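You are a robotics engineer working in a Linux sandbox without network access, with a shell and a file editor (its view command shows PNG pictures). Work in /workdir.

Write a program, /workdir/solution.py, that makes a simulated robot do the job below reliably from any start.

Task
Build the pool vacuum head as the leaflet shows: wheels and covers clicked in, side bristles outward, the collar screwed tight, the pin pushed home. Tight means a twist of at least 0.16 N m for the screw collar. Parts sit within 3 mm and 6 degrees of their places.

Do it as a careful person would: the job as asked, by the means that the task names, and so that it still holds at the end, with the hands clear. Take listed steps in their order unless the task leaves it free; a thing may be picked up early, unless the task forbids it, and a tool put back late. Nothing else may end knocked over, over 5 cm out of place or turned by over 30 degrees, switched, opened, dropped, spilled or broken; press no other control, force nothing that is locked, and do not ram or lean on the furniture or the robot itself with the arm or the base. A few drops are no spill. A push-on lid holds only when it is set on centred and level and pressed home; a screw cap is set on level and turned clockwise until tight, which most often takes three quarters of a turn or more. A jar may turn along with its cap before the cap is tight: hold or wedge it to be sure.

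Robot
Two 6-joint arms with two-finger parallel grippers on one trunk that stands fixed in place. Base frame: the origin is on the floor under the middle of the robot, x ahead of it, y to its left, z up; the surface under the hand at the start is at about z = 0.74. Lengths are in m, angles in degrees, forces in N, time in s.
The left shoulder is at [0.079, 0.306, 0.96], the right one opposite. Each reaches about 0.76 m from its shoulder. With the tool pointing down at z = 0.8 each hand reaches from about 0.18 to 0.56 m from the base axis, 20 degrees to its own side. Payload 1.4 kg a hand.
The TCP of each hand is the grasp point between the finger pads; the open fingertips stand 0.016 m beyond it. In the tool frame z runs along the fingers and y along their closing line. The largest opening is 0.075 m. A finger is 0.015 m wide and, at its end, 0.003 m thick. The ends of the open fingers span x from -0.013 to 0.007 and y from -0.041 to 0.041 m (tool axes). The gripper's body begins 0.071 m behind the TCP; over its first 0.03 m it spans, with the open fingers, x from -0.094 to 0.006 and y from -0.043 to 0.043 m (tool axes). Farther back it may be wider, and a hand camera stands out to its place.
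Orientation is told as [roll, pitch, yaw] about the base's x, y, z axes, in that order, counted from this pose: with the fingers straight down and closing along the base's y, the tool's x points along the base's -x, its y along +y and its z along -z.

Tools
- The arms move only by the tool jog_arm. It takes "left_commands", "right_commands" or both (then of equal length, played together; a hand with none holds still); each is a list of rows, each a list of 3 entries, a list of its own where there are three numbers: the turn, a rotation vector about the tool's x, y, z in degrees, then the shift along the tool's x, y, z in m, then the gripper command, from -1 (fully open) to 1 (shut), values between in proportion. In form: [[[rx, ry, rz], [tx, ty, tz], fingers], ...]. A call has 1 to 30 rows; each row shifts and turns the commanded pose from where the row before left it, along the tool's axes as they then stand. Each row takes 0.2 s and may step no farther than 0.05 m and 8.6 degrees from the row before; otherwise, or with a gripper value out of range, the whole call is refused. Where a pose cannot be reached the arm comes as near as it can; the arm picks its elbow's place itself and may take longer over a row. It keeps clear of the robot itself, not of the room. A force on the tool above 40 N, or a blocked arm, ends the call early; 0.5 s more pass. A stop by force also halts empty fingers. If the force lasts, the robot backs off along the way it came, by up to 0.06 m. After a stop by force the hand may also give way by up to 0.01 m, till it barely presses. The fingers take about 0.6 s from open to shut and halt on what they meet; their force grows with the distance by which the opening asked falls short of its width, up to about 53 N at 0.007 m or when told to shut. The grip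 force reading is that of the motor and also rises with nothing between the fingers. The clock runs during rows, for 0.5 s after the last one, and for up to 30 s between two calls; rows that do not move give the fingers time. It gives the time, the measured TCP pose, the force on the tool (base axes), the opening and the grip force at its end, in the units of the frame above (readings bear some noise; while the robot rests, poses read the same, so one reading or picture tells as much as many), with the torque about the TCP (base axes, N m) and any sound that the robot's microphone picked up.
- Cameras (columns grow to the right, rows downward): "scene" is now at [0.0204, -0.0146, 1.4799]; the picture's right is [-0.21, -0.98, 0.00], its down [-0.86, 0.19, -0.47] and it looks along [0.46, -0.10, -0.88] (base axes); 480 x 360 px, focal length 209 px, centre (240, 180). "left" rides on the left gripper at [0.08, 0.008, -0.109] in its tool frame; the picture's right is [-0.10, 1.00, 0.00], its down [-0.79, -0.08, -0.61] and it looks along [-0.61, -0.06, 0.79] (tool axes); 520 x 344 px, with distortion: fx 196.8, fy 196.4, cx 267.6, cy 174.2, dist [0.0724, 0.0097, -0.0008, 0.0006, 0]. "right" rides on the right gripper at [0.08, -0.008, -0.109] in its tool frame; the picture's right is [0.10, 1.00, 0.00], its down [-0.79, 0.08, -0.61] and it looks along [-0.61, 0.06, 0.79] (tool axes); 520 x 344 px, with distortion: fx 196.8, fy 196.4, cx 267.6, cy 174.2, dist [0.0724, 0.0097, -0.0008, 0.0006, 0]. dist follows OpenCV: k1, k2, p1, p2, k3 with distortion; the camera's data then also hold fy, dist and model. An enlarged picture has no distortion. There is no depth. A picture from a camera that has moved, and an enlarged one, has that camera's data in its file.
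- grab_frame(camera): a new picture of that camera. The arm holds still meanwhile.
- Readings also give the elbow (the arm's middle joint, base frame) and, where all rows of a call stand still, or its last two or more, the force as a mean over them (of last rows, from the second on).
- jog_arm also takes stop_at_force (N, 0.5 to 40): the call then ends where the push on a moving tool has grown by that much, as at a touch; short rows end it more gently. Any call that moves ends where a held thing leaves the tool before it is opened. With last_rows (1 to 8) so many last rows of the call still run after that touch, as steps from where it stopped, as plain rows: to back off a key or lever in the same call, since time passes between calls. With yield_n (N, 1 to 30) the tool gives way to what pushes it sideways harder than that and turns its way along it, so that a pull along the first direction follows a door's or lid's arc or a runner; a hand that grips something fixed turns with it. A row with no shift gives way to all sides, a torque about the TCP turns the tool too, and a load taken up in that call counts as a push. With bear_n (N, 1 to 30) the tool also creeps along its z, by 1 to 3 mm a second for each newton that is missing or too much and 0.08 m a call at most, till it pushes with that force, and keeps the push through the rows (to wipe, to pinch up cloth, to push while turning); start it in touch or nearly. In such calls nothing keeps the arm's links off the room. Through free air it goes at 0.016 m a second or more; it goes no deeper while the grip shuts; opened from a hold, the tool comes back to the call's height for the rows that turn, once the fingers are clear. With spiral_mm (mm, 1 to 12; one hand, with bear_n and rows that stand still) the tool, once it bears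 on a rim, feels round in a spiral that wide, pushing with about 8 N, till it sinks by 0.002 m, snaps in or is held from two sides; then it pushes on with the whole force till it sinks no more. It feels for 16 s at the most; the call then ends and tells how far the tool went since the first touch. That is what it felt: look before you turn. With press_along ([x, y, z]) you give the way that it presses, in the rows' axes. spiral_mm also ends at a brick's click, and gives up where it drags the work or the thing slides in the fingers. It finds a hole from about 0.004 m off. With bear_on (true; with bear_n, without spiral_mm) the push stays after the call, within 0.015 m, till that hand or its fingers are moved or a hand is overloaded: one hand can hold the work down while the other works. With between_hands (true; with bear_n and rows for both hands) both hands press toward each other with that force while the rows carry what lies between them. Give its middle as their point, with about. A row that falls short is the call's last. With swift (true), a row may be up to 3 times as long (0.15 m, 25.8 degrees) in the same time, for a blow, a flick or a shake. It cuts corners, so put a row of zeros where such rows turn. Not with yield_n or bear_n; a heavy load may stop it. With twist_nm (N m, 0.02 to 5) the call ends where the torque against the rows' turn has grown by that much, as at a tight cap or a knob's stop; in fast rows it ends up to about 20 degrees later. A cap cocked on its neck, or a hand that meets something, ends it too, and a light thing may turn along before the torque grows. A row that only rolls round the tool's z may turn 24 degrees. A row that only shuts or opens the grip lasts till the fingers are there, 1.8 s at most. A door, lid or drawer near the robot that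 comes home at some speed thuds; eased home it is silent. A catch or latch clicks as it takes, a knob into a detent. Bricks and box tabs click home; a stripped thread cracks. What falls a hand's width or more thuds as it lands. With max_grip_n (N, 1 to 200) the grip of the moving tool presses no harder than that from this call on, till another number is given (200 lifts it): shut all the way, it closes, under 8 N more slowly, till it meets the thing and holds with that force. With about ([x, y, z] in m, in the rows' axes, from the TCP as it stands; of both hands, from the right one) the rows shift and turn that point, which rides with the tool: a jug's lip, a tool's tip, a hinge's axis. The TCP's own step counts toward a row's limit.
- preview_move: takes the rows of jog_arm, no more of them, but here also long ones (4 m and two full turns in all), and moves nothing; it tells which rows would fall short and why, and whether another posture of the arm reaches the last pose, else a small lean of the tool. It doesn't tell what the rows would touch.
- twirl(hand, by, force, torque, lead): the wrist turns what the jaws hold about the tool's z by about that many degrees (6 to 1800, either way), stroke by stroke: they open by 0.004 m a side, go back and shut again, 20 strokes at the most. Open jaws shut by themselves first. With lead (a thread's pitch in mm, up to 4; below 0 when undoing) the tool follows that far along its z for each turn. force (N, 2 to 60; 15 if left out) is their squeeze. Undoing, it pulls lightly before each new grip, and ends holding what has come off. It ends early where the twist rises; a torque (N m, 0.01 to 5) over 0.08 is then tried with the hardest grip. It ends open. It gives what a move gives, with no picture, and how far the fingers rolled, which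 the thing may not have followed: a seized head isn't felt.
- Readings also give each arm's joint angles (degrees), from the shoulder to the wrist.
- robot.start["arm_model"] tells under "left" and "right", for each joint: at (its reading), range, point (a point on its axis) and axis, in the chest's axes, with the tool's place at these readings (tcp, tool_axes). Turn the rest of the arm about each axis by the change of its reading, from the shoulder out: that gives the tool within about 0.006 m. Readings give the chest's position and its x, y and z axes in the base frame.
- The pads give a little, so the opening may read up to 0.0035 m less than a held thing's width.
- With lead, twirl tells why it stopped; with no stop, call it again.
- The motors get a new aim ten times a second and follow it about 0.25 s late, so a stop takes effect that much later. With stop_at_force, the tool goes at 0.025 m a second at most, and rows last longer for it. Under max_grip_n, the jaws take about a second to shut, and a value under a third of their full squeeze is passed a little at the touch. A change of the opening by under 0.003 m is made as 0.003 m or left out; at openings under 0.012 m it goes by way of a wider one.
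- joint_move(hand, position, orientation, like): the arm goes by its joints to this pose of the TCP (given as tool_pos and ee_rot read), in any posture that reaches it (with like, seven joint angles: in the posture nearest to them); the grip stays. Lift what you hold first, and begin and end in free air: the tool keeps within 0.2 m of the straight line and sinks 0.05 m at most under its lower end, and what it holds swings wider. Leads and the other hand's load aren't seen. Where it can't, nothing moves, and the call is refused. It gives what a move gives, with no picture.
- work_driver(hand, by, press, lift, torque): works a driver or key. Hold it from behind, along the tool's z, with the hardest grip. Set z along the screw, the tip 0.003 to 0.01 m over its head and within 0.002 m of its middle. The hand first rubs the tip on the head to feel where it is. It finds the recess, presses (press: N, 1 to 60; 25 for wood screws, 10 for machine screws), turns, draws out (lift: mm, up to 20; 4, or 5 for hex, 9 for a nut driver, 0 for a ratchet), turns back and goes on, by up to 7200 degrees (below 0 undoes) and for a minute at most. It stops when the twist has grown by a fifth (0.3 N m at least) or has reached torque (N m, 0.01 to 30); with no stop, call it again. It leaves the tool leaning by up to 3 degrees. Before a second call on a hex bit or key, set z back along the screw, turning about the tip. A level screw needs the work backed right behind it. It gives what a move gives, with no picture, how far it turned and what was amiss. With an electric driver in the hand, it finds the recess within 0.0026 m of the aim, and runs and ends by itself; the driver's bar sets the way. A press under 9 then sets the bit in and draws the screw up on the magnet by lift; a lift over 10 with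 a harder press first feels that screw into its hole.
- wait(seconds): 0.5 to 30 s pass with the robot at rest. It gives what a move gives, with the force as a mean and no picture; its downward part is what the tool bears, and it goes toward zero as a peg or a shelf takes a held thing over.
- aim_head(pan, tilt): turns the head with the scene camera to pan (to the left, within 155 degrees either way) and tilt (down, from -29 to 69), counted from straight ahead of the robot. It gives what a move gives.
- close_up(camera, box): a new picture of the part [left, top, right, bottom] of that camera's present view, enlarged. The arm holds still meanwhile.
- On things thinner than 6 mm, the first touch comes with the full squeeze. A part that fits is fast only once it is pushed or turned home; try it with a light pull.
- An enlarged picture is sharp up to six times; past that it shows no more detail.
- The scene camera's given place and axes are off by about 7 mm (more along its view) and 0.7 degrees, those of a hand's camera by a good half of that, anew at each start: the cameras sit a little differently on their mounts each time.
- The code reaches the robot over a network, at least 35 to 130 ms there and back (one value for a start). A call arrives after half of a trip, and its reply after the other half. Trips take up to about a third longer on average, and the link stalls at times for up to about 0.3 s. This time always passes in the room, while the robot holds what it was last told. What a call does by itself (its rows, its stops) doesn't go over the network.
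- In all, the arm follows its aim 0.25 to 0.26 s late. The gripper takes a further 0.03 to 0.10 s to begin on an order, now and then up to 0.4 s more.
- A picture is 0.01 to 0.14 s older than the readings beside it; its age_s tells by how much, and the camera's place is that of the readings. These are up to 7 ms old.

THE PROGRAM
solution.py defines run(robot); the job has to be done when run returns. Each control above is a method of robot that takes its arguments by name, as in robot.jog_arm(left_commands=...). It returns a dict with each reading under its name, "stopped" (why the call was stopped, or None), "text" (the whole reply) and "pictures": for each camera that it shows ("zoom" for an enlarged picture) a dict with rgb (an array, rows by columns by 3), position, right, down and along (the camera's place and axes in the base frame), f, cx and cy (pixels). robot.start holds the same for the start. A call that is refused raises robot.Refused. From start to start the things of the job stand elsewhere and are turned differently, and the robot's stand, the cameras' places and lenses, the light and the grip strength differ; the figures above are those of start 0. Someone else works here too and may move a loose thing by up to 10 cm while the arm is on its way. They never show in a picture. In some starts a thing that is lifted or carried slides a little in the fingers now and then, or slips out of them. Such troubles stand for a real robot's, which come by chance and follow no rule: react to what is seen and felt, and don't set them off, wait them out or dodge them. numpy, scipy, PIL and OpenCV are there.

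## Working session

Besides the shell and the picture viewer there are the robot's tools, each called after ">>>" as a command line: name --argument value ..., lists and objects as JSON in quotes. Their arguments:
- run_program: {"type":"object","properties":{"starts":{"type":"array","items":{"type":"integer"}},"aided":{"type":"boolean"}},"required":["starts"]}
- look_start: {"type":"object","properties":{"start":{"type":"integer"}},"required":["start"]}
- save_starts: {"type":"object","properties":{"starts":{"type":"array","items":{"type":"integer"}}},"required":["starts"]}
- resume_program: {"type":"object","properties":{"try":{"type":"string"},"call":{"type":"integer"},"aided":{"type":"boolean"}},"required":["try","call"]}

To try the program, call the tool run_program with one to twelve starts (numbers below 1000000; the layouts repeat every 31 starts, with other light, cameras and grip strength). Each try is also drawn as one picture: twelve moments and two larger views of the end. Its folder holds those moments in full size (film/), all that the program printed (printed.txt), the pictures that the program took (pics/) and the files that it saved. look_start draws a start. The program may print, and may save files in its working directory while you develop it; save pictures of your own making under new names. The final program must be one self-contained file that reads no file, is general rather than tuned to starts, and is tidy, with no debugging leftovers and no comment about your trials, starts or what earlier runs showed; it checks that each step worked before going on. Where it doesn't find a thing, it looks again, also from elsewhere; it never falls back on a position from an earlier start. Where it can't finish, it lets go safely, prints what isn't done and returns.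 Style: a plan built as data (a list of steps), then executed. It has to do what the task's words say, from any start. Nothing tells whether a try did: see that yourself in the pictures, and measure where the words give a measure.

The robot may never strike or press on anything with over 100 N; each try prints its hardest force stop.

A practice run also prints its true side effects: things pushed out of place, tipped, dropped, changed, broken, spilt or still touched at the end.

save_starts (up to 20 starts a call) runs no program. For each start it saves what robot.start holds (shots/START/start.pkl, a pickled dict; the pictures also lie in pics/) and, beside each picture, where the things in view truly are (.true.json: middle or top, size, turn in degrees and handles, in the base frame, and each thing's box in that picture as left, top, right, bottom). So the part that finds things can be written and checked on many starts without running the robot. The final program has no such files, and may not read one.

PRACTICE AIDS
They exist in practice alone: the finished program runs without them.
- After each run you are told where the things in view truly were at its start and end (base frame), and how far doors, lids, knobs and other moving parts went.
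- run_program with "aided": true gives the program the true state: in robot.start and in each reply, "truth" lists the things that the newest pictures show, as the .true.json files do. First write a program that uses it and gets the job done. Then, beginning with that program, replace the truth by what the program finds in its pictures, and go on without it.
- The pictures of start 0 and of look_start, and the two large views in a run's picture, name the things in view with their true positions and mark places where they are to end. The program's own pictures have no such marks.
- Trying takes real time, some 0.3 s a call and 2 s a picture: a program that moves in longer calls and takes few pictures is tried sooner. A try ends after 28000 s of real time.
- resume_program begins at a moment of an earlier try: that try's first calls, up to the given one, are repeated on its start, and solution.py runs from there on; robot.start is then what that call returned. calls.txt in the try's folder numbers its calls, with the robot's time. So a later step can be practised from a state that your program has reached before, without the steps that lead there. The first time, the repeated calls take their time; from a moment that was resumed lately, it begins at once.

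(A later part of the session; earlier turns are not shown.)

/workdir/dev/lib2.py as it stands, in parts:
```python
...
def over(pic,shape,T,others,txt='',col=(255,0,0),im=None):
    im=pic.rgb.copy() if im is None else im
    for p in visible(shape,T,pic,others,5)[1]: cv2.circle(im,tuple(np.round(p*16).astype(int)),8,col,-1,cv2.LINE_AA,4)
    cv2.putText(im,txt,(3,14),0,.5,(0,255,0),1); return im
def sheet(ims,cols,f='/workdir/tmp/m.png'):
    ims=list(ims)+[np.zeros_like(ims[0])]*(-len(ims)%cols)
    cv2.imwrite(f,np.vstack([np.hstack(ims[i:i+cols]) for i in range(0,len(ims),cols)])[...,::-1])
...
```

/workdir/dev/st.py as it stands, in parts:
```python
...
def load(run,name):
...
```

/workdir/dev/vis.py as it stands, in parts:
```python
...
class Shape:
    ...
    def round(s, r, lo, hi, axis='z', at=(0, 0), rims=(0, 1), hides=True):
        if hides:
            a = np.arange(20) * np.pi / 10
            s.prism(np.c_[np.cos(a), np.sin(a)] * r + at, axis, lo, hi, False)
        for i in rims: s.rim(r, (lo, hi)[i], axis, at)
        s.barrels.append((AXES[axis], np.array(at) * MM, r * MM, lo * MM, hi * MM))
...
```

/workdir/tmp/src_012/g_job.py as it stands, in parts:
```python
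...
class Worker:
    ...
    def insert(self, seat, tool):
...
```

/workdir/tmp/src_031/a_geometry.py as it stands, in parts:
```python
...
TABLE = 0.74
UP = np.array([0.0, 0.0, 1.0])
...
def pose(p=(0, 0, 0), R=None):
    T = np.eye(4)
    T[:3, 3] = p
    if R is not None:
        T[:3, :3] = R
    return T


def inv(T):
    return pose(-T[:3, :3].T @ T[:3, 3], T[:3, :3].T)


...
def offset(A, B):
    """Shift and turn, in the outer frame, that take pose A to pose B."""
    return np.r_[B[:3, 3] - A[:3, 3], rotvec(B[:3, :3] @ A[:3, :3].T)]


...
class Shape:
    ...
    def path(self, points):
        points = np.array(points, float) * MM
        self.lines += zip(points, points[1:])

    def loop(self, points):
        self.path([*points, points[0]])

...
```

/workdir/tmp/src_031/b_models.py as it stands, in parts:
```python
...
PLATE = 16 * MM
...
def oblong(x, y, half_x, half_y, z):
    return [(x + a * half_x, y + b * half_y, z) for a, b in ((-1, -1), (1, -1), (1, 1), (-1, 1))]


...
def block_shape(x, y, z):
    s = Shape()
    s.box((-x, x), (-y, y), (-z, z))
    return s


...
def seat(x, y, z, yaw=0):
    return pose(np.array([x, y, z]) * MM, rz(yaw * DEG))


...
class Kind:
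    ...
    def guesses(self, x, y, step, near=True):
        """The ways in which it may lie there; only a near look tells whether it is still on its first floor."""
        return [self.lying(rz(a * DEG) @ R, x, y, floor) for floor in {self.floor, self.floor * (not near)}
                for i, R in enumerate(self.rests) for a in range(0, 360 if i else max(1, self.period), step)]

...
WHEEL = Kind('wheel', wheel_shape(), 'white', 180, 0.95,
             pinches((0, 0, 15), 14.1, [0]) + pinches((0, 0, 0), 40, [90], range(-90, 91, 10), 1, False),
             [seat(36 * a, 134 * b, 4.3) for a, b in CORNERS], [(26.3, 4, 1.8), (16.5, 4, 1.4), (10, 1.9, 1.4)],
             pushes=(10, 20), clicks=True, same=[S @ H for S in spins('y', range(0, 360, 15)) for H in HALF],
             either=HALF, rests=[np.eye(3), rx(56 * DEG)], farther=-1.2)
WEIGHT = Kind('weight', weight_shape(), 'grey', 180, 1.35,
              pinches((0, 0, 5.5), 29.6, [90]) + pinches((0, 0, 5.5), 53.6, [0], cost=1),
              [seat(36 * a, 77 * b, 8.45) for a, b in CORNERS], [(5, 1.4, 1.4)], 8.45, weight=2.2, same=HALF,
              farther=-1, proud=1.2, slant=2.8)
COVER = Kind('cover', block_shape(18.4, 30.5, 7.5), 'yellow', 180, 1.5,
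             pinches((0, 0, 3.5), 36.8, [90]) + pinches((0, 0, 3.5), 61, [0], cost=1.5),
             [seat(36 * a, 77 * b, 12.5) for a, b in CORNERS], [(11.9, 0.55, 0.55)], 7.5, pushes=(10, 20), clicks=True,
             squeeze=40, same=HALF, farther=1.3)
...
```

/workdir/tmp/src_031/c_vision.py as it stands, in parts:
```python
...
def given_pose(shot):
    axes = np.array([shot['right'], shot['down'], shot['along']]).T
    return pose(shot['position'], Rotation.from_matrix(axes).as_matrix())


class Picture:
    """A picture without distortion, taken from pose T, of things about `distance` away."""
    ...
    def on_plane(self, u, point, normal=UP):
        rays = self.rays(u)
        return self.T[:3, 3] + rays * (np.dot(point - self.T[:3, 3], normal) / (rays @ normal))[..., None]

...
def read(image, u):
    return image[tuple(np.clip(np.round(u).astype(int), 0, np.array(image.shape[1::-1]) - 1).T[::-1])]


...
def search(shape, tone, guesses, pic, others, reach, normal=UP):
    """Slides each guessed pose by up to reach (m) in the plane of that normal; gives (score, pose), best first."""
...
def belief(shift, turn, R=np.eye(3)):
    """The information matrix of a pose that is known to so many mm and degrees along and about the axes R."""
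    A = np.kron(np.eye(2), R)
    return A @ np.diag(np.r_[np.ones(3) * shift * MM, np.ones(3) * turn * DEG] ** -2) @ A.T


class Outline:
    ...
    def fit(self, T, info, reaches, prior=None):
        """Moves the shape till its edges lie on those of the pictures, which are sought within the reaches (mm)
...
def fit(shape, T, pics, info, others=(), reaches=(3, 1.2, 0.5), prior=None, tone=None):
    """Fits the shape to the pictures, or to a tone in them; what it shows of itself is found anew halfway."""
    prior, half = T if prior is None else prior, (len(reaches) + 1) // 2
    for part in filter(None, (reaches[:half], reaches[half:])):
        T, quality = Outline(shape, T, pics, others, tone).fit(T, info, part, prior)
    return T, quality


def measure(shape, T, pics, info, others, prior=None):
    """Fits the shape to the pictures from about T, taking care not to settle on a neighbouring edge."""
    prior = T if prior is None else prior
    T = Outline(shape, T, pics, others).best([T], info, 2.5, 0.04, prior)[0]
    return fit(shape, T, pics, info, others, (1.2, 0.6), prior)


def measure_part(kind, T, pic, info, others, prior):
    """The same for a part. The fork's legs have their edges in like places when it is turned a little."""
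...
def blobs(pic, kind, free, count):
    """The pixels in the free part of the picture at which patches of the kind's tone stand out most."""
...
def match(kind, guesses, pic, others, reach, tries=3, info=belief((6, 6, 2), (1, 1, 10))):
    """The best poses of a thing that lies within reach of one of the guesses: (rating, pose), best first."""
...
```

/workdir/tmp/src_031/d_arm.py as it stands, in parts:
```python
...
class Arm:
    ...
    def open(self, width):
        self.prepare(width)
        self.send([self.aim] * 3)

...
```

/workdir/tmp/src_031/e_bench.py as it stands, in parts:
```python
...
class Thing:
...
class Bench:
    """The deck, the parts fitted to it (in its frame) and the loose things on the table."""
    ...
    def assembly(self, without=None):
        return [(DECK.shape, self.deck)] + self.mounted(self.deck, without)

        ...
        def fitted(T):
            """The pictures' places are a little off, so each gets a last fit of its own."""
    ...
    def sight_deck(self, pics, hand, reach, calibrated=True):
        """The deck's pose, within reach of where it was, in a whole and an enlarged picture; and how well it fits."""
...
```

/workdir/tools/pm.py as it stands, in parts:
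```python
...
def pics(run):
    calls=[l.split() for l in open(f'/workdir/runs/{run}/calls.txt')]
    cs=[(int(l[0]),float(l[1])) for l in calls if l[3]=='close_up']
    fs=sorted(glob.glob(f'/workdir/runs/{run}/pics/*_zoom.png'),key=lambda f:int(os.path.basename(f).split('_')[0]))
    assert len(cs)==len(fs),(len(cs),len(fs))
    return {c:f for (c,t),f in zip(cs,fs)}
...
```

View /workdir/tmp/m.png

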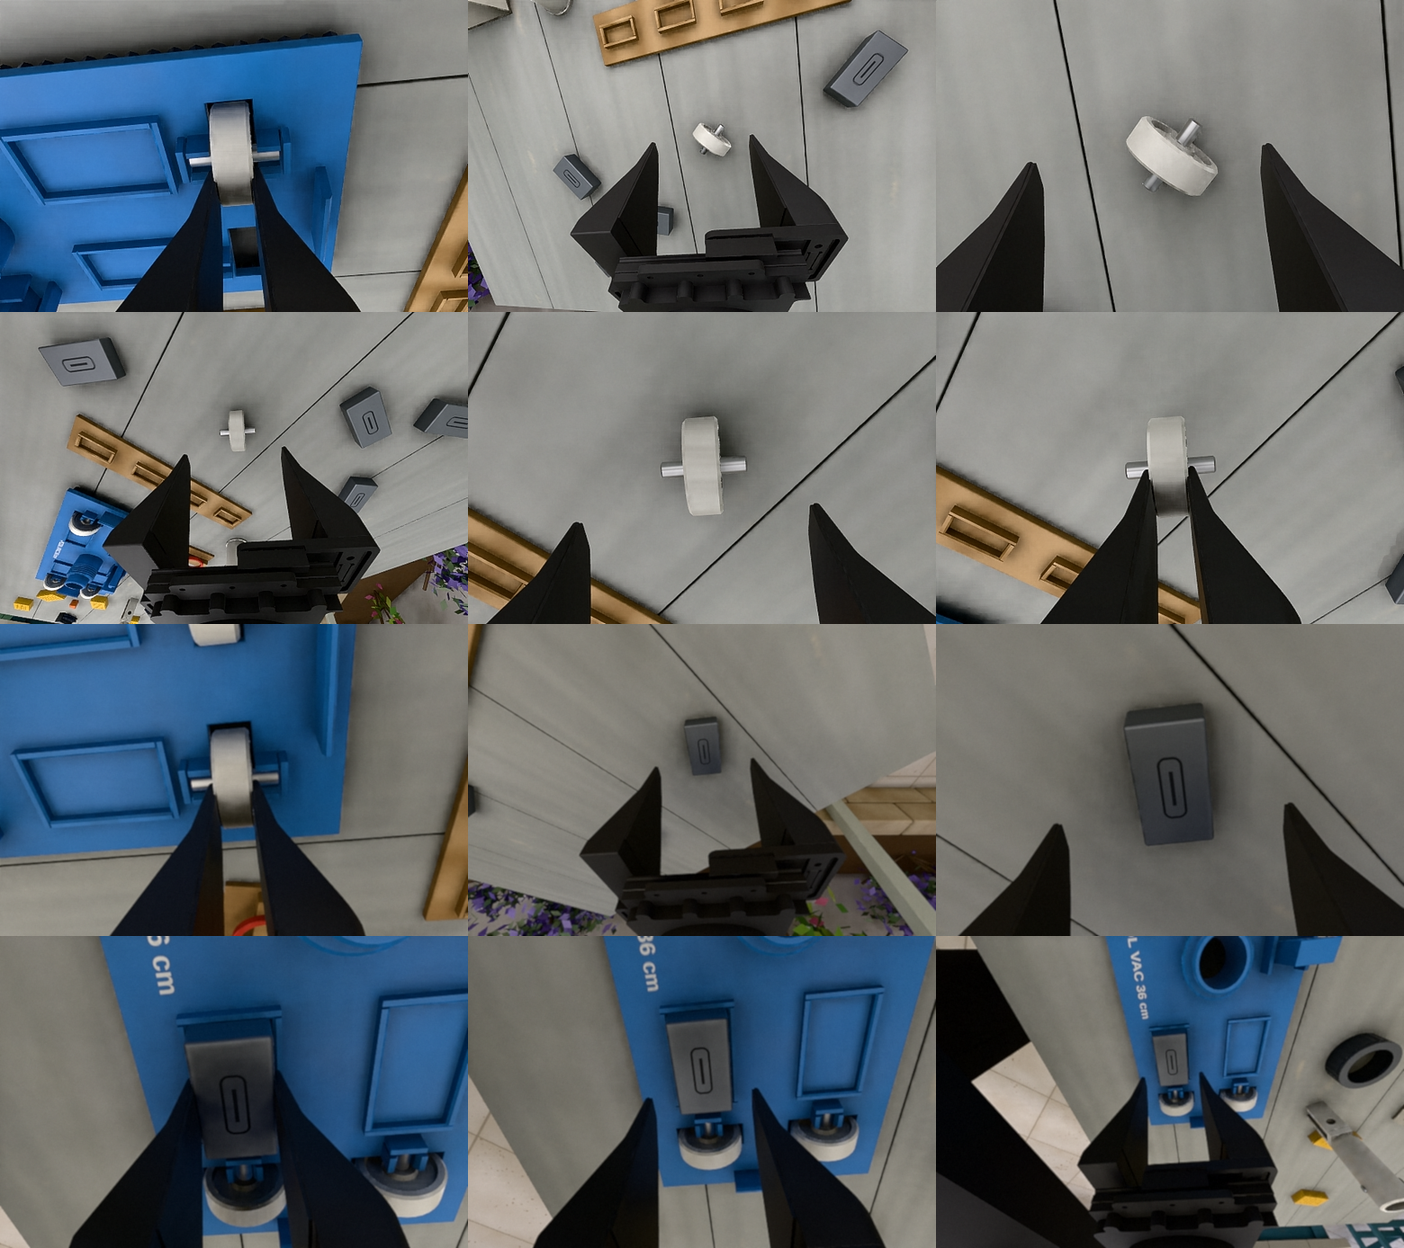

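```bash
cd /workdir; python - <<'EOF'
for s,(a,b) in {251:(344,384)}.items():
    L=[l.split() for l in open(f'runs/032_start{s}/calls.txt')]
    print(s,' '.join(f"{l[0]}:{float(l[1]):.0f}{'P' if l[3]=='close_up' else l[3][:5].replace('jog_a','')}" for l in L[a:b]))
EOF
cat dev/lib2.py; grep -n "def dev_fit" -A22 dev/hooks.py; sed -n 95,187p src/a_geometry.py
```

```text
251 345:600 346:601 347:603 348:604P 349:605 350:606 351:606P 352:608 353:610 354:611 355:613 356:613P 357:613P 358:615 359:617 360:623joint 361:627 362:627P 363:627P 364:632 365:634 366:640joint 367:643 368:643P 369:643P 370:648 371:650 372:656joint 373:658 374:658P 375:658P 376:663 377:665 378:671joint 379:673 380:673P 381:674P 382:679 383:681 384:686joint
import os,pickle,glob,sys,time
_d=os.path.dirname(os.path.abspath(__file__))
for _f in sorted(glob.glob(os.path.join(_d,'../src/*.py'))): exec(compile(open(_f).read(),_f,'exec'))
exec(open(os.path.join(_d,'draw.py')).read())
def dev_reply(*a): pass
dev_views=dev_kick=dev_move=dev_fit=dev_deck=note=dev_reply
np.set_printoptions(precision=2,suppress=True,linewidth=200)
def mosaic0(D):
    t=D['tiles']; w=D['wide']; out=[]
    for k,z in enumerate(t):
        x,y=k%4*120,100+k//4*90; a=w['rgb'][y:y+90,x:x+120].astype(np.float32); b=cv2.resize(z['rgb'],(120,90),interpolation=cv2.INTER_AREA).astype(np.float32)
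        out.append(np.clip(z['rgb']*np.median((a+5)/(b+5),(0,1)),0,255).astype(np.uint8))
    return dict(t[0],rgb=np.vstack([np.hstack(out[:4]),np.hstack(out[4:])]))
KINDS={k.name:k for k in PARTS+[TRAY,STAND]}
def unpic(p):
    return Picture(dict(rgb=cv2.imdecode(p['jpg'],1),f=p['f'],cx=p['c'][0]+.5,cy=p['c'][1]+.5),p['cam'],p.get('d',.2))
def undeck(d):
    B=Bench(None); B.deck=d['deck'].copy(); B.fitted=[Thing(KINDS[n],T) for n,T in d['fitted']]
    return B,[unpic(p) for p in d['pics']],[(hand_shape(d['w']),d['tool'])]+[(KINDS[n].shape,T) for n,T in d['held']]
def over(pic,shape,T,others,txt='',col=(255,0,0),im=None):
    im=pic.rgb.copy() if im is None else im
    for p in visible(shape,T,pic,others,5)[1]: cv2.circle(im,tuple(np.round(p*16).astype(int)),8,col,-1,cv2.LINE_AA,4)
    cv2.putText(im,txt,(3,14),0,.5,(0,255,0),1); return im
def sheet(ims,cols,f='/workdir/tmp/m.png'):
    ims=list(ims)+[np.zeros_like(ims[0])]*(-len(ims)%cols)
    cv2.imwrite(f,np.vstack([np.hstack(ims[i:i+cols]) for i in range(0,len(ims),cols)])[...,::-1])
U=np.repeat([MM,DEG],3)
def angle(R): return turn_between(R,np.eye(3))
22:def dev_fit(stage, name, q, T, pic=None, shape=None, others=(), extra=None):
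23-    if pic is None: return
24-    DEV['n'] += 1; os.makedirs('ov', exist_ok=True); im = pic.rgb.copy()
25-    for p in visible(shape, T, pic, others, 6)[1]: cv2.circle(im, tuple(np.round(p * 16).astype(int)), 8, (255, 0, 0), -1, cv2.LINE_AA, 4)
26-    cv2.putText(im, '%d %s %s %s' % (DEV['n'], stage, name, np.round(q, 2).tolist()), (3, 14), 0, .5, (0, 255, 0), 1)
27-    cv2.imwrite('ov/%03d_%s_%s.jpg' % (DEV['n'], stage, name), im[..., ::-1])
28-    if stage != 'deck': note('   fit', DEV['n'], stage, name, np.round(q, 2).tolist(), T[:3, 3] * 1e3)
29-    if stage in ('inspect', 'held', 'seated'):
30-        DEV['fits'].append(dict(n=DEV['n'], stage=stage, name=name, q=q, T=T, jpg=cv2.imencode('.jpg', pic.rgb, [1, 93])[1], f=pic.f, c=pic.centre, cam=pic.T, tool=others[0][1], w=DEV['w'].arm.opening, deck=DEV['w'].bench.deck, extra=extra))
31-class Counting:
32-    def __init__(s, robot): s.r = robot; s.start = robot.start; s.Refused = robot.Refused
33-    def __getattr__(s, k):
34-        def f(**kw):
35-            DEV['calls'] += 1
36-            return getattr(s.r, k)(**kw)
37-        return f
38-def dev_state(w, name, step):
39-    S = dict(calls=DEV['calls'], step=step, arms=[{k: getattr(a, k) for k in ('aim', 'q', 'mount', 'fingers', 'load', 'opening', 'strain')} | dict(cal=a.calibration.values, views=a.calibration.views, fr=(a.friction.terms, a.friction.spread)) for a in w.arms],
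40-             arm=w.arm and w.arm.side, deck=w.bench.deck, middle=w.bench.middle, loose=[(t.kind.name, t.T) for t in w.bench.loose], fitted=[(t.kind.name, t.T) for t in w.bench.fitted],
41-             start={k: v for k, v in DEV['start'].items() if k not in ('pictures', 'text', 'truth')} | dict(pictures={k: dict(v, rgb=v['rgb'].shape) for k, v in DEV['start']['pictures'].items()}))
42-    os.makedirs('state', exist_ok=True); pickle.dump(S, open('state/%s.pkl' % name, 'wb')); note('STATE', name)
43-def dev_restore(robot, S):
44-    now = robot.start; st = S['start']; robot.start = DEV['start'] = dict(st, pictures={k: dict(v, rgb=np.zeros(v['rgb'], np.uint8)) for k, v in st['pictures'].items()})


def circle(n, start=0.0):
    a = (np.arange(n) + start) * 2 * np.pi / n
    return np.c_[np.cos(a), np.sin(a)]


def grid(*axes):
    return np.stack(np.meshgrid(*axes, indexing='ij'), -1).reshape(-1, len(axes))


AXES = {'z': np.eye(3), 'x': np.eye(3)[[2, 0, 1]], 'y': np.eye(3)[[1, 2, 0]]}


class Shape:
    """Convex solids, which hide what is behind them, and the edges that a picture shows. Built in mm."""

    def __init__(self):
        self.corners, self.planes, self.lines, self.rims, self.barrels = [], [], [], [], []

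    def solid(self, points):
        points = np.array(points, float) * MM
        planes = ConvexHull(points).equations
        self.corners.append(points)
        self.planes.append(planes[np.unique(planes.round(6), axis=0, return_index=True)[1]].astype(np.float32))

    def path(self, points):
        points = np.array(points, float) * MM
        self.lines += zip(points, points[1:])

    def loop(self, points):
        self.path([*points, points[0]])

    def prism(self, outline, axis, lo, hi, edges=True):
        a, b = (np.array([[u, v, w] for u, v in outline], float) @ AXES[axis].T for w in (lo, hi))
        self.solid(np.r_[a, b])
        if edges:
            self.loop(a)
            self.loop(b)
            self.lines += zip(a * MM, b * MM)

    def box(self, x, y, z, edges=True):
        self.prism([(x[0], y[0]), (x[1], y[0]), (x[1], y[1]), (x[0], y[1])], 'z', *z, edges)

    def rim(self, r, height, axis='z', at=(0, 0)):
        self.rims.append((AXES[axis], np.array([*at, height]) * MM, r * MM))

    def drum(self, r, lo, hi, axis='z', at=(0, 0), rims=(0, 1), bore=0):
        """A cylinder, or a tube where a bore is given."""
        ring = circle(16)
        if bore:
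            for a, b in zip(ring, np.roll(ring, 1, 0)):
                self.prism(np.array([a * r, b * r, b * bore * 1.02, a * bore * 1.02]) + at, axis, lo, hi, False)
        else:
            self.prism(ring * r + at, axis, lo, hi, False)
        for i in rims:
            self.rim(r, (lo, hi)[i], axis, at)
        self.barrels.append((AXES[axis], np.array(at) * MM, r * MM, lo * MM, hi * MM))

    def samples(self, eye, gap):
        """Points on the edges and on the outlines of round sides as seen from eye, and their tangents."""
        lines, points, tangents = list(self.lines), [], []
        for A, at, r, lo, hi in self.barrels:
            e = (eye @ A)[:2] - at
            for side in (-1, 1):
                a = np.arctan2(e[1], e[0]) + side * np.arccos(r / max(norm(e), r * 1.001))
                c = at + r * np.array([np.cos(a), np.sin(a)])
                lines.append((A @ [*c, lo], A @ [*c, hi]))
        a, b = np.array(lines).transpose(1, 0, 2)
        length = np.linalg.norm(b - a, axis=1)
        n = np.floor(length / gap + 0.37).astype(int)
        i = np.repeat(np.arange(len(n)), n)
        t = (np.arange(n.sum()) - np.repeat(np.cumsum(n) - n, n) + 0.5) / n[i]
        points.append(a[i] + t[:, None] * (b - a)[i])
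        tangents.append((b - a)[i] / length[i, None])
        for A, centre, r in self.rims:
            c = circle(max(6, int(2 * np.pi * r / gap)), 0.3)
            points.append((centre + r * c @ np.eye(3)[:2]) @ A.T)
            tangents.append(c @ [[0, 1, 0], [-1, 0, 0]] @ A.T)
        return np.vstack(points), np.vstack(tangents)

    def hides(self, P, eye, grow=-0.12 * MM):
        """Which of the points P a solid, grown by so much, hides from eye."""
        if not len(P) or not self.planes:
            return np.zeros(len(P), bool)
        E = np.vstack(self.planes) - np.float32([0, 0, 0, grow])
        first = np.cumsum([0] + [len(e) for e in self.planes[:-1]])
        a = E[:, :3] @ P.T.astype(np.float32) + E[:, 3:]
        b = (E[:, :3] @ eye.astype(np.float32) + E[:, 3])[:, None]
        t = a / np.where(a == b, np.float32(1e-9), a - b)
        enter = np.maximum.reduceat(np.where(a > 0, np.where(b > 0, 9, t), 0), first)
        leave = np.minimum.reduceat(np.where(b > 0, t, 1), first)
        return (enter < leave).any(0)
```

>>> save_starts --starts '[251,266,256]'

```text
shots/251: start.pkl, pics/000_scene.true.json, pics/000_right.true.json, pics/000_left.true.json
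shots/266: start.pkl, pics/000_scene.true.json, pics/000_right.true.json, pics/000_left.true.json
shots/256: start.pkl, pics/000_scene.true.json, pics/000_right.true.json, pics/000_left.true.json
```

```bash
cd /workdir/dev; cat > /tmp/w1.py <<'EOF'
from lib2 import *
import json,sys
sys.path.insert(0,'/workdir/tools'); from pm import pics
from PIL import Image
def shot(f):
    d=json.load(open(f.replace('.png','.json'))); d['rgb']=np.array(Image.open(f).convert('RGB')); return d
def P(f,cam=None):
    d=shot(f); T=given_pose(d); return Picture(d,T,(T[2,3]-TABLE)/max(.6,-T[2,2]))
ims=[]
for s,deck,seatxy,prs,prev in ((251,(0.379,0.037),(-1,-1),[(357,356),(362,363),(368,369)],[]),(266,(0.376,0.042),(1,-1),[(363,362),(369,370),(381,382)],[(-1,-1)])):
    m=pics(f'032_start{s}')
    for wide,close in prs:
        B=Bench(None); B.deck=pose([*deck,TABLE+PLATE]); B.middle=np.array([*deck,TABLE])
        B.fitted=[Thing(WHEEL,S) for S in WHEEL.seats]+[Thing(WEIGHT,seat(36*a,77*b,8.45)) for a,b in prev+[seatxy]]
        part=B.fitted[-1]; pw,pc=P(m[wide]),P(m[close])
        T,q=B.sight_deck([pw,pc],[],0.04,calibrated=False)
        C=B.deck@inv(T); pw.T=C@pw.T; pc.T=C@pc.T
        others=B.assembly(part); T0=B.deck@part.T; kind=WEIGHT
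        along=np.abs(kind.inward); info=belief(0.4+3*along,3+0*along,B.deck[:3,:3])
        g=measure(kind.shape,T0,[pc],info,others); fr=measure(kind.shape,g[0],[pc],belief(6,6),others)
        ins=measure_part(kind,fit(kind.shape,T0,[pc],belief((5,5,3),(4,4,8)),others,(4,2,1,.6),T0)[0],pc,belief((5,5,3),(4,4,8)),others,T0)
        print(s,close,'deck q %.2f'%q,'guided %.2f'%g[1],offset(T0,g[0])/U,'free %.2f'%fr[1],offset(T0,fr[0])/U,'insp %.2f'%ins[1],offset(T0,ins[0])/U)
        ims.append(over(pc,kind.shape,g[0],others,f'{s} {close}'))
sheet(ims,3)
EOF
PYTHONPATH=.:$PYTHONPATH OMP_NUM_THREADS=1 python /tmp/w1.py; cd ..; cat runs/030_*/log.txt | grep "SEATED weight" | sed -E 's/ +/ /g; s/\[ /[/g' | cut -c1-110 | awk '{print}' | head -60
```

```text
251 356 deck q 0.37 guided 0.55 [ 1.02 -0.04 -1.2   0.57  4.2  -1.18] free 0.72 [ 1.59 -3.23 -6.52 -2.55  1.23 -0.79] insp 0.69 [ 3.03  1.25  0.87  1.94  0.75 -0.79]
251 363 deck q 0.49 guided 0.75 [-0.14 -0.12 -4.24  0.61 -3.77 -0.36] free 0.76 [-0.25 -0.22 -4.91 -0.01 -4.02 -0.22] insp 0.75 [-0.17 -0.16 -4.37  0.29 -3.81 -0.29]
251 369 deck q 0.48 guided 0.75 [-0.15 -0.13 -4.22  1.14 -3.77 -0.49] free 0.76 [-0.27 -0.24 -4.92  0.62 -3.99 -0.38] insp 0.75 [-0.19 -0.17 -4.37  0.98 -3.79 -0.47]
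266 362 deck q 0.22 guided 0.59 [ 0.5  -0.03 -8.79 -1.06  1.62 -1.01] free 0.63 [ 0.6  -0.19 -9.66 -3.3   0.94 -0.95] insp 0.69 [ 0.84  2.12 -8.39 -5.4  -0.01 -0.68]
266 370 deck q 0.30 guided 0.64 [-0.15  0.42 -3.67 -0.73  1.55 -0.07] free 0.74 [ 0.09  1.11 -5.71  2.05  1.58  0.24] insp 0.70 [-0.12  0.91 -4.8   1.36  2.14  0.21]
266 382 deck q 0.31 guided 0.64 [-0.12  0.41 -3.59 -0.47  1.28  0.05] free 0.72 [ 0.12  1.05 -5.56  2.36  1.2   0.25] insp 0.69 [-0.11  0.83 -4.54  1.47  1.83  0.2 ]
 331 611 SEATED weight 0.67 0.68 [-0.3 0.2 -0.7 -0.5 -0.4 0.2] [-0.3 0.8 0. ] 
 365 664 SEATED weight 0.64 0.67 [-0.3 0.2 -0.6 -0.5 0.4 0.1] [-0.3 1.3 0.4] 
 409 730 SEATED weight 0.63 0.63 [0.2 0. -0.7 -0.9 0.5 0.1] [0.5 0.1 -0.5] 
 461 800 SEATED weight 0.63 0.67 [-0.2 0.3 -0.9 -0.8 -0.2 -0.1] [-0.2 1.3 0.7] 
 438 782 SEATED weight 0.67 0.70 [-0.3 -0.3 -0.8 0.3 0.4 0.1] [-0.3 -1. 0.2] 
 473 837 SEATED weight 0.64 0.65 [-0.3 -0.1 -1.1 -0.2 -1.1 -0. ] [-0.4 -0.7 -1.7] 
 501 877 SEATED weight 0.65 0.67 [-0.1 -0.2 -1.5 -0.2 -0.5 0.1] [-0.1 -1. -2.5] 
 538 926 SEATED weight 0.64 0.66 [-0.2 -0.1 -1.8 -0.3 -1.8 -0.2] [-0.3 -0.7 -2.7] 
 324 574 SEATED weight 0.69 0.72 [-0.1 0.2 -0.8 -0.4 -0.4 0.2] [-0.1 1.2 0.5] 
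 378 666 SEATED weight 0.74 0.74 [-0.2 -0.2 -1.2 0.3 -0.6 -0.2] [-0.1 -0.6 -0.5] 
 425 738 SEATED weight 0.69 0.70 [-0.4 0.2 -1.1 -0.3 -0.8 -0.1] [-0.5 0.5 -0.7] 
 489 832 SEATED weight 0.71 0.72 [-0.1 0.1 -1.4 -0.5 -0.5 0.4] [-0.1 0.5 -0.8] 
 332 587 SEATED weight 0.72 0.73 [-0.3 0.2 -0.9 -0.5 -0.9 0.1] [-0.4 0.5 -0.4] 
 367 639 SEATED weight 0.71 0.71 [-0.2 -0. -1.1 -0.2 -0.5 -0.1] [-0.3 -0.2 -1.3] 
 406 695 SEATED weight 0.67 0.67 [-0.2 -0. -1.5 -0.2 -0.3 -0.1] [-0.4 -0.2 -2. ] 
 438 741 SEATED weight 0.66 0.66 [-0. -0. -0.4 -0.1 0.3 0.3] [-0. -0.2 -0.5] 
 401 710 SEATED weight 0.67 0.69 [-0.4 -0.2 -1. 0.6 -0.7 -0. ] [-0.5 -0.6 -0.4] 
 457 811 SEATED weight 0.70 0.70 [-0.2 -0.1 -1.3 0.7 0.1 0. ] [-0.3 -0.3 -1. ] 
 487 857 SEATED weight 0.60 0.60 [-0.2 0. -1.1 0.1 -0.4 0.2] [-0.3 -0.1 -1.2] 
 539 934 SEATED weight 0.64 0.66 [-0.1 -0.1 -1.2 -0.1 0.1 -0.1] [-0.2 -0.9 -2. ] 
 317 563 SEATED weight 0.68 0.69 [-0.3 -0. -1.4 -0.5 -0.8 -0.1] [-0.4 -0.3 -1.8] 
 360 631 SEATED weight 0.67 0.69 [-0.2 -0.1 -1.5 -0.1 -0.7 0. ] [-0.3 -0.7 -2.4] 
 391 675 SEATED weight 0.64 0.67 [-0.5 -0.1 -1.2 -0.2 -0.8 -0.4] [-0.5 -1.2 -2.2] 
 429 731 SEATED weight 0.62 0.67 [-0.1 -0.2 -1.3 -0.2 -0.5 -0.4] [-0.1 -1.8 -2.8] 
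 384 677 SEATED weight 0.68 0.68 [0.3 0. -1. -0.5 0.5 0. ] [0.4 0.1 -0.9] 
 418 727 SEATED weight 0.69 0.69 [0.1 0. -0.8 0. 0.5 -0.3] [0.2 0.1 -0.7] 
 463 788 SEATED weight 0.66 0.66 [0. 0.1 -1.4 -0.5 -0. -0.7] [0.1 0.3 -1. ] 
 505 843 SEATED weight 0.64 0.65 [-0.3 0. -1.4 -0.8 -0.3 -0. ] [-0.5 -0.2 -1.7] 
 400 707 SEATED weight 0.73 0.74 [-0.3 -0.2 -1.1 0.2 -0.3 0. ] [-0.4 -0.5 -0.7] 
 469 812 SEATED weight 0.67 0.70 [-0.2 -0.1 -0.2 -0.2 -0.8 -0.8] [-0.2 -1.1 -0.9] 
 504 862 SEATED weight 0.69 0.70 [-0.2 -0.1 -1.3 -0.1 -0.9 -0.2] [-0.2 -0.7 -1.8] 
 534 902 SEATED weight 0.70 0.71 [-0.4 0. -1.6 -0.4 -1. 0. ] [-0.6 0. -1.6] 
 329 603 SEATED weight 0.67 0.68 [0.1 -0. -0.9 -0.7 0.1 0.1] [0.1 -0.2 -1.2] 
 372 667 SEATED weight 0.66 0.70 [-0.2 0.2 -0.6 -0.2 -0.1 -0.1] [-0.2 1.4 0.5] 
 401 709 SEATED weight 0.62 0.66 [-0.4 0.3 -1.1 -0.6 -1. -0. ] [-0.5 1. 0.2] 
 431 749 SEATED weight 0.65 0.65 [-0.1 0.1 -1.3 -0.7 -0. 0.1] [-0.1 0.5 -0.7] 
 368 621 SEATED weight 0.65 0.65 [0. 0. -1. -0.2 0.1 -0.1] [0. 0. -1.] 
 401 670 SEATED weight 0.61 0.61 [-0.2 0. -0.9 0. 0.6 -0.2] [-0.3 -0.2 -1.2] 
 433 717 SEATED weight 0.64 0.64 [-0.4 0.1 -1.1 -0.3 -0.2 -0.5] [-0.4 0.3 -0.9] 
 465 761 SEATED weight 0.66 0.68 [0.2 -0.3 -0.4 0.6 -0.3 -0. ] [0.2 -0.5 -0.7] 
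 418 749 SEATED weight 0.65 0.67 [-0.3 0.2 -0.9 -0.7 -0.8 0.1] [-0.3 0.7 -0.2] 
 457 808 SEATED weight 0.65 0.65 [-0.2 -0.1 -1. -0.2 0.2 -0. ] [-0.3 -0.4 -1.5] 
 487 854 SEATED weight 0.65 0.66 [-0.4 0.1 -1.3 -0.5 -0.5 -0. ] [-0.5 0.1 -1.2] 
 528 915 SEATED weight 0.62 0.65 [-0.2 0.2 -1. -0.3 0.2 -0.2] [-0.3 1.4 0.2] 
 382 667 SEATED weight 0.68 0.69 [0.1 -0.1 -1.3 -0.4 -0.3 0.5] [0. -0.5 -2. ] 
 417 717 SEATED weight 0.66 0.68 [-0.3 -0.1 -1.2 -0.2 -0.1 -0.1] [-0.4 -0.9 -1.9] 
 450 760 SEATED weight 0.67 0.69 [0. 0.2 -1.5 3.2 0.4 1.4] [0.1 0.8 -0.1] 
 482 800 SEATED weight 0.69 0.71 [-0.1 -0.1 -1.7 -0.2 -0.4 0.1] [-0.2 -0.6 -2.5] 
 536 889 SEATED weight 0.65 0.67 [-0.1 -0.1 -1.5 -0.1 -0.5 0.3] [-0.2 -0.7 -2.4] 
```

View /workdir/tmp/m.png

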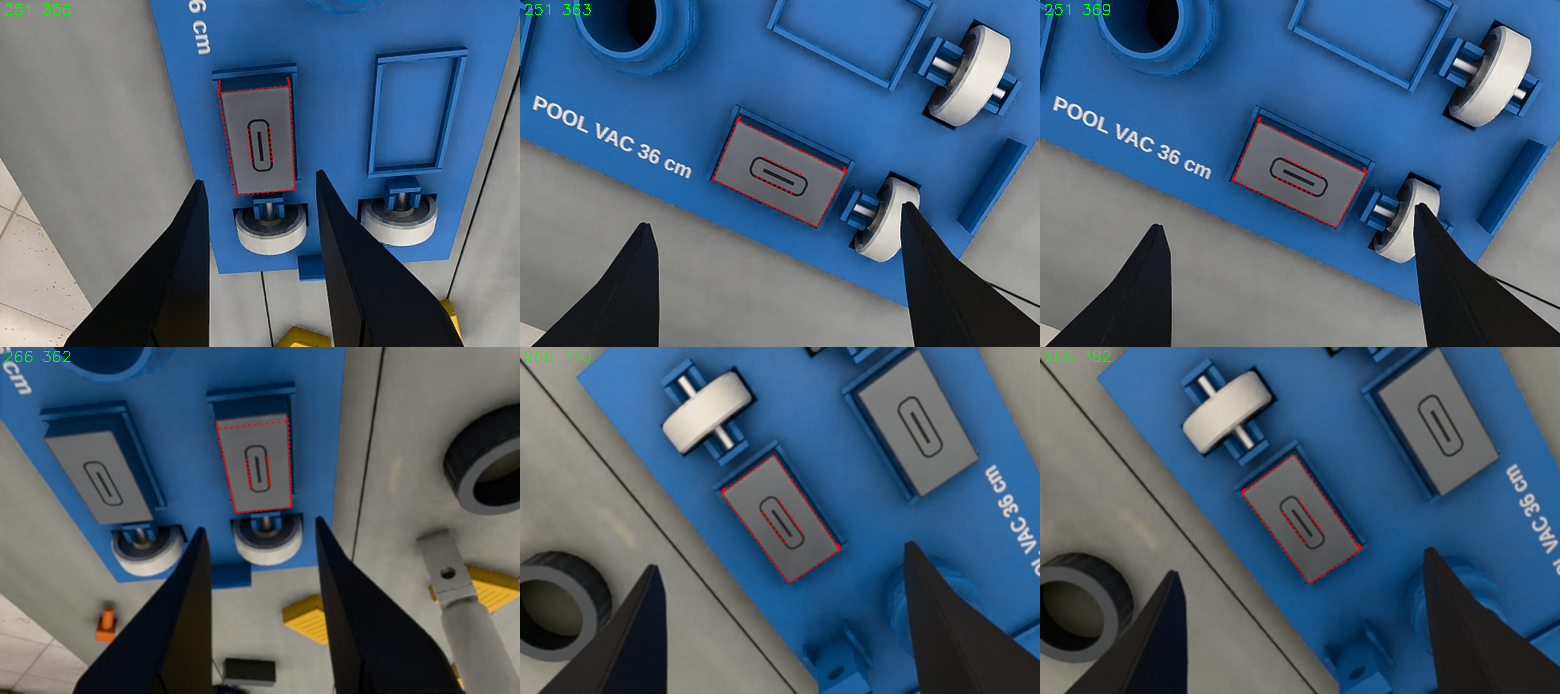

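```bash
cd /workdir; python - <<'EOF'
import glob,re
import numpy as np
rows=[]
for f in sorted(glob.glob('runs/*/log.txt')):
    L=open(f).read().splitlines()
    for i,l in enumerate(L):
        m=re.search(r'SEATED (\w+) ([\d.]+) ([\d.]+) \[([^\]]*)\] \[([^\]]*)\]',l)
        if m and m[1]=='weight':
            v=np.array(m[4].split(),float); rows.append(v)
            if np.hypot(*v[3:5])>2.2 or np.hypot(*v[:2])>1.2 or v[2]>0.2: print(f.split('/')[1],l.split()[1],m[2],m[3],v,'|',L[i+1][10:70])
rows=np.array(rows); print(len(rows),np.percentile(rows[:,2],[1,10,50,90,97,99]))
EOF
cd dev; cat > /tmp/w2.py <<'EOF'
from lib2 import *
import json,sys
sys.path.insert(0,'/workdir/tools'); from pm import pics
from PIL import Image
def P(f):
    d=json.load(open(f.replace('.png','.json'))); d['rgb']=np.array(Image.open(f).convert('RGB')); T=given_pose(d); return Picture(d,T,(T[2,3]-TABLE)/max(.6,-T[2,2]))
m=pics('032_start256'); out=[]
calls=[c for c in m if c>=684]
cand=[688,693,698,703,705,707,722,724,726]
L=[l.split() for l in open('../runs/032_start256/calls.txt')]
for c in calls:
    if c>730 and c-1 in m and P(m[c]).f>470 and P(m[c-1]).f<260: cand.append(c)
for c in cand[:24]:
    pic=P(m[c]); free=np.ones(pic.rgb.shape[:2],np.float32)
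    best=[]
    for u in blobs(pic,COVER,free,2):
        p=pic.on_plane(u,UP*(TABLE+0.0075))
        r=match(COVER,COVER.guesses(*p[:2],10),pic,[],0.03,5,belief((6,6,8),(3,3,10)))[0]; best.append(r)
    if not best: continue
    s,T=max(best,key=lambda r:r[0])
    T,q=measure(COVER.shape,T,[pic],belief((5,5,3),(4,4,8)),[])
    out.append((c,m[c],T,q))
pickle.dump(out,open('/tmp/hollow.pkl','wb'))
ims=[]
for c,f,T,q in out[:12]:
    pic=P(f); s=block_shape(18.4,30.5,7.5); s.loop(oblong(0,0,15.4,27.5,7.5)); ims.append(over(pic,s,T,[],f'{c} {q:.2f}'))
sheet(ims,3); print([(c,round(q,2)) for c,_,_,q in out])
EOF
PYTHONPATH=.:$PYTHONPATH OMP_NUM_THREADS=1 python /tmp/w2.py
```

```text
014_start34 850 0.64 0.67 [-0.2  0.2  0.5  0.2 -0.   0.6] |  STATE 06
014_start34 1129 0.71 0.73 [ 0.2 -0.4  0.4  1.4  0.8  0.3] |  STATE 08
014_start40 915 0.64 0.77 [-0.  -3.2  2.  -5.7 -0.3 -0.3] |  STATE 07
014_start49 661 0.75 0.76 [-0.4  0.1  0.8  0.3 -0.9  0.2] |  STATE 05
014_start49 764 0.79 0.79 [ 0.1  0.1  1.  -0.8  0.5  0.4] |  STATE 07
017_start37 392 0.60 0.74 [-0.2 -2.1  1.7 -4.4 -0.8  0.5] |  STATE 07
017_start49 545 0.76 0.80 [-0.4  0.   0.6  2.3 -1.6  0. ] |  STATE 07
026_start159 654 0.56 0.63 [-0.4  0.2  0.4 -1.9 -0.7 -0.2] |  STATE 06
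027_start204 588 0.69 0.69 [0.1 0.  0.3 0.5 0.1 0. ] |  STATE 06
028_start25 1532 0.60 0.63 [-0.   0.1 -0.4  4.4  0.2  0.3] |  STATE 08
030_start246 760 0.67 0.69 [ 0.   0.2 -1.5  3.2  0.4  1.4] |  TROUBLE Trouble('the weight is not in its seat') 
323 [-1.978 -1.48  -0.9   -0.3    0.2    0.756]
[(688, 0.75), (693, 0.7), (698, 0.77), (703, 0.68), (705, 0.71), (707, 0.67), (722, 0.76), (724, 0.53), (726, 0.74), (921, 0.75), (1152, 0.75), (1344, 0.76), (1559, 0.53), (1782, 0.76), (2003, 0.74), (2215, 0.76), (2430, 0.77)]
```

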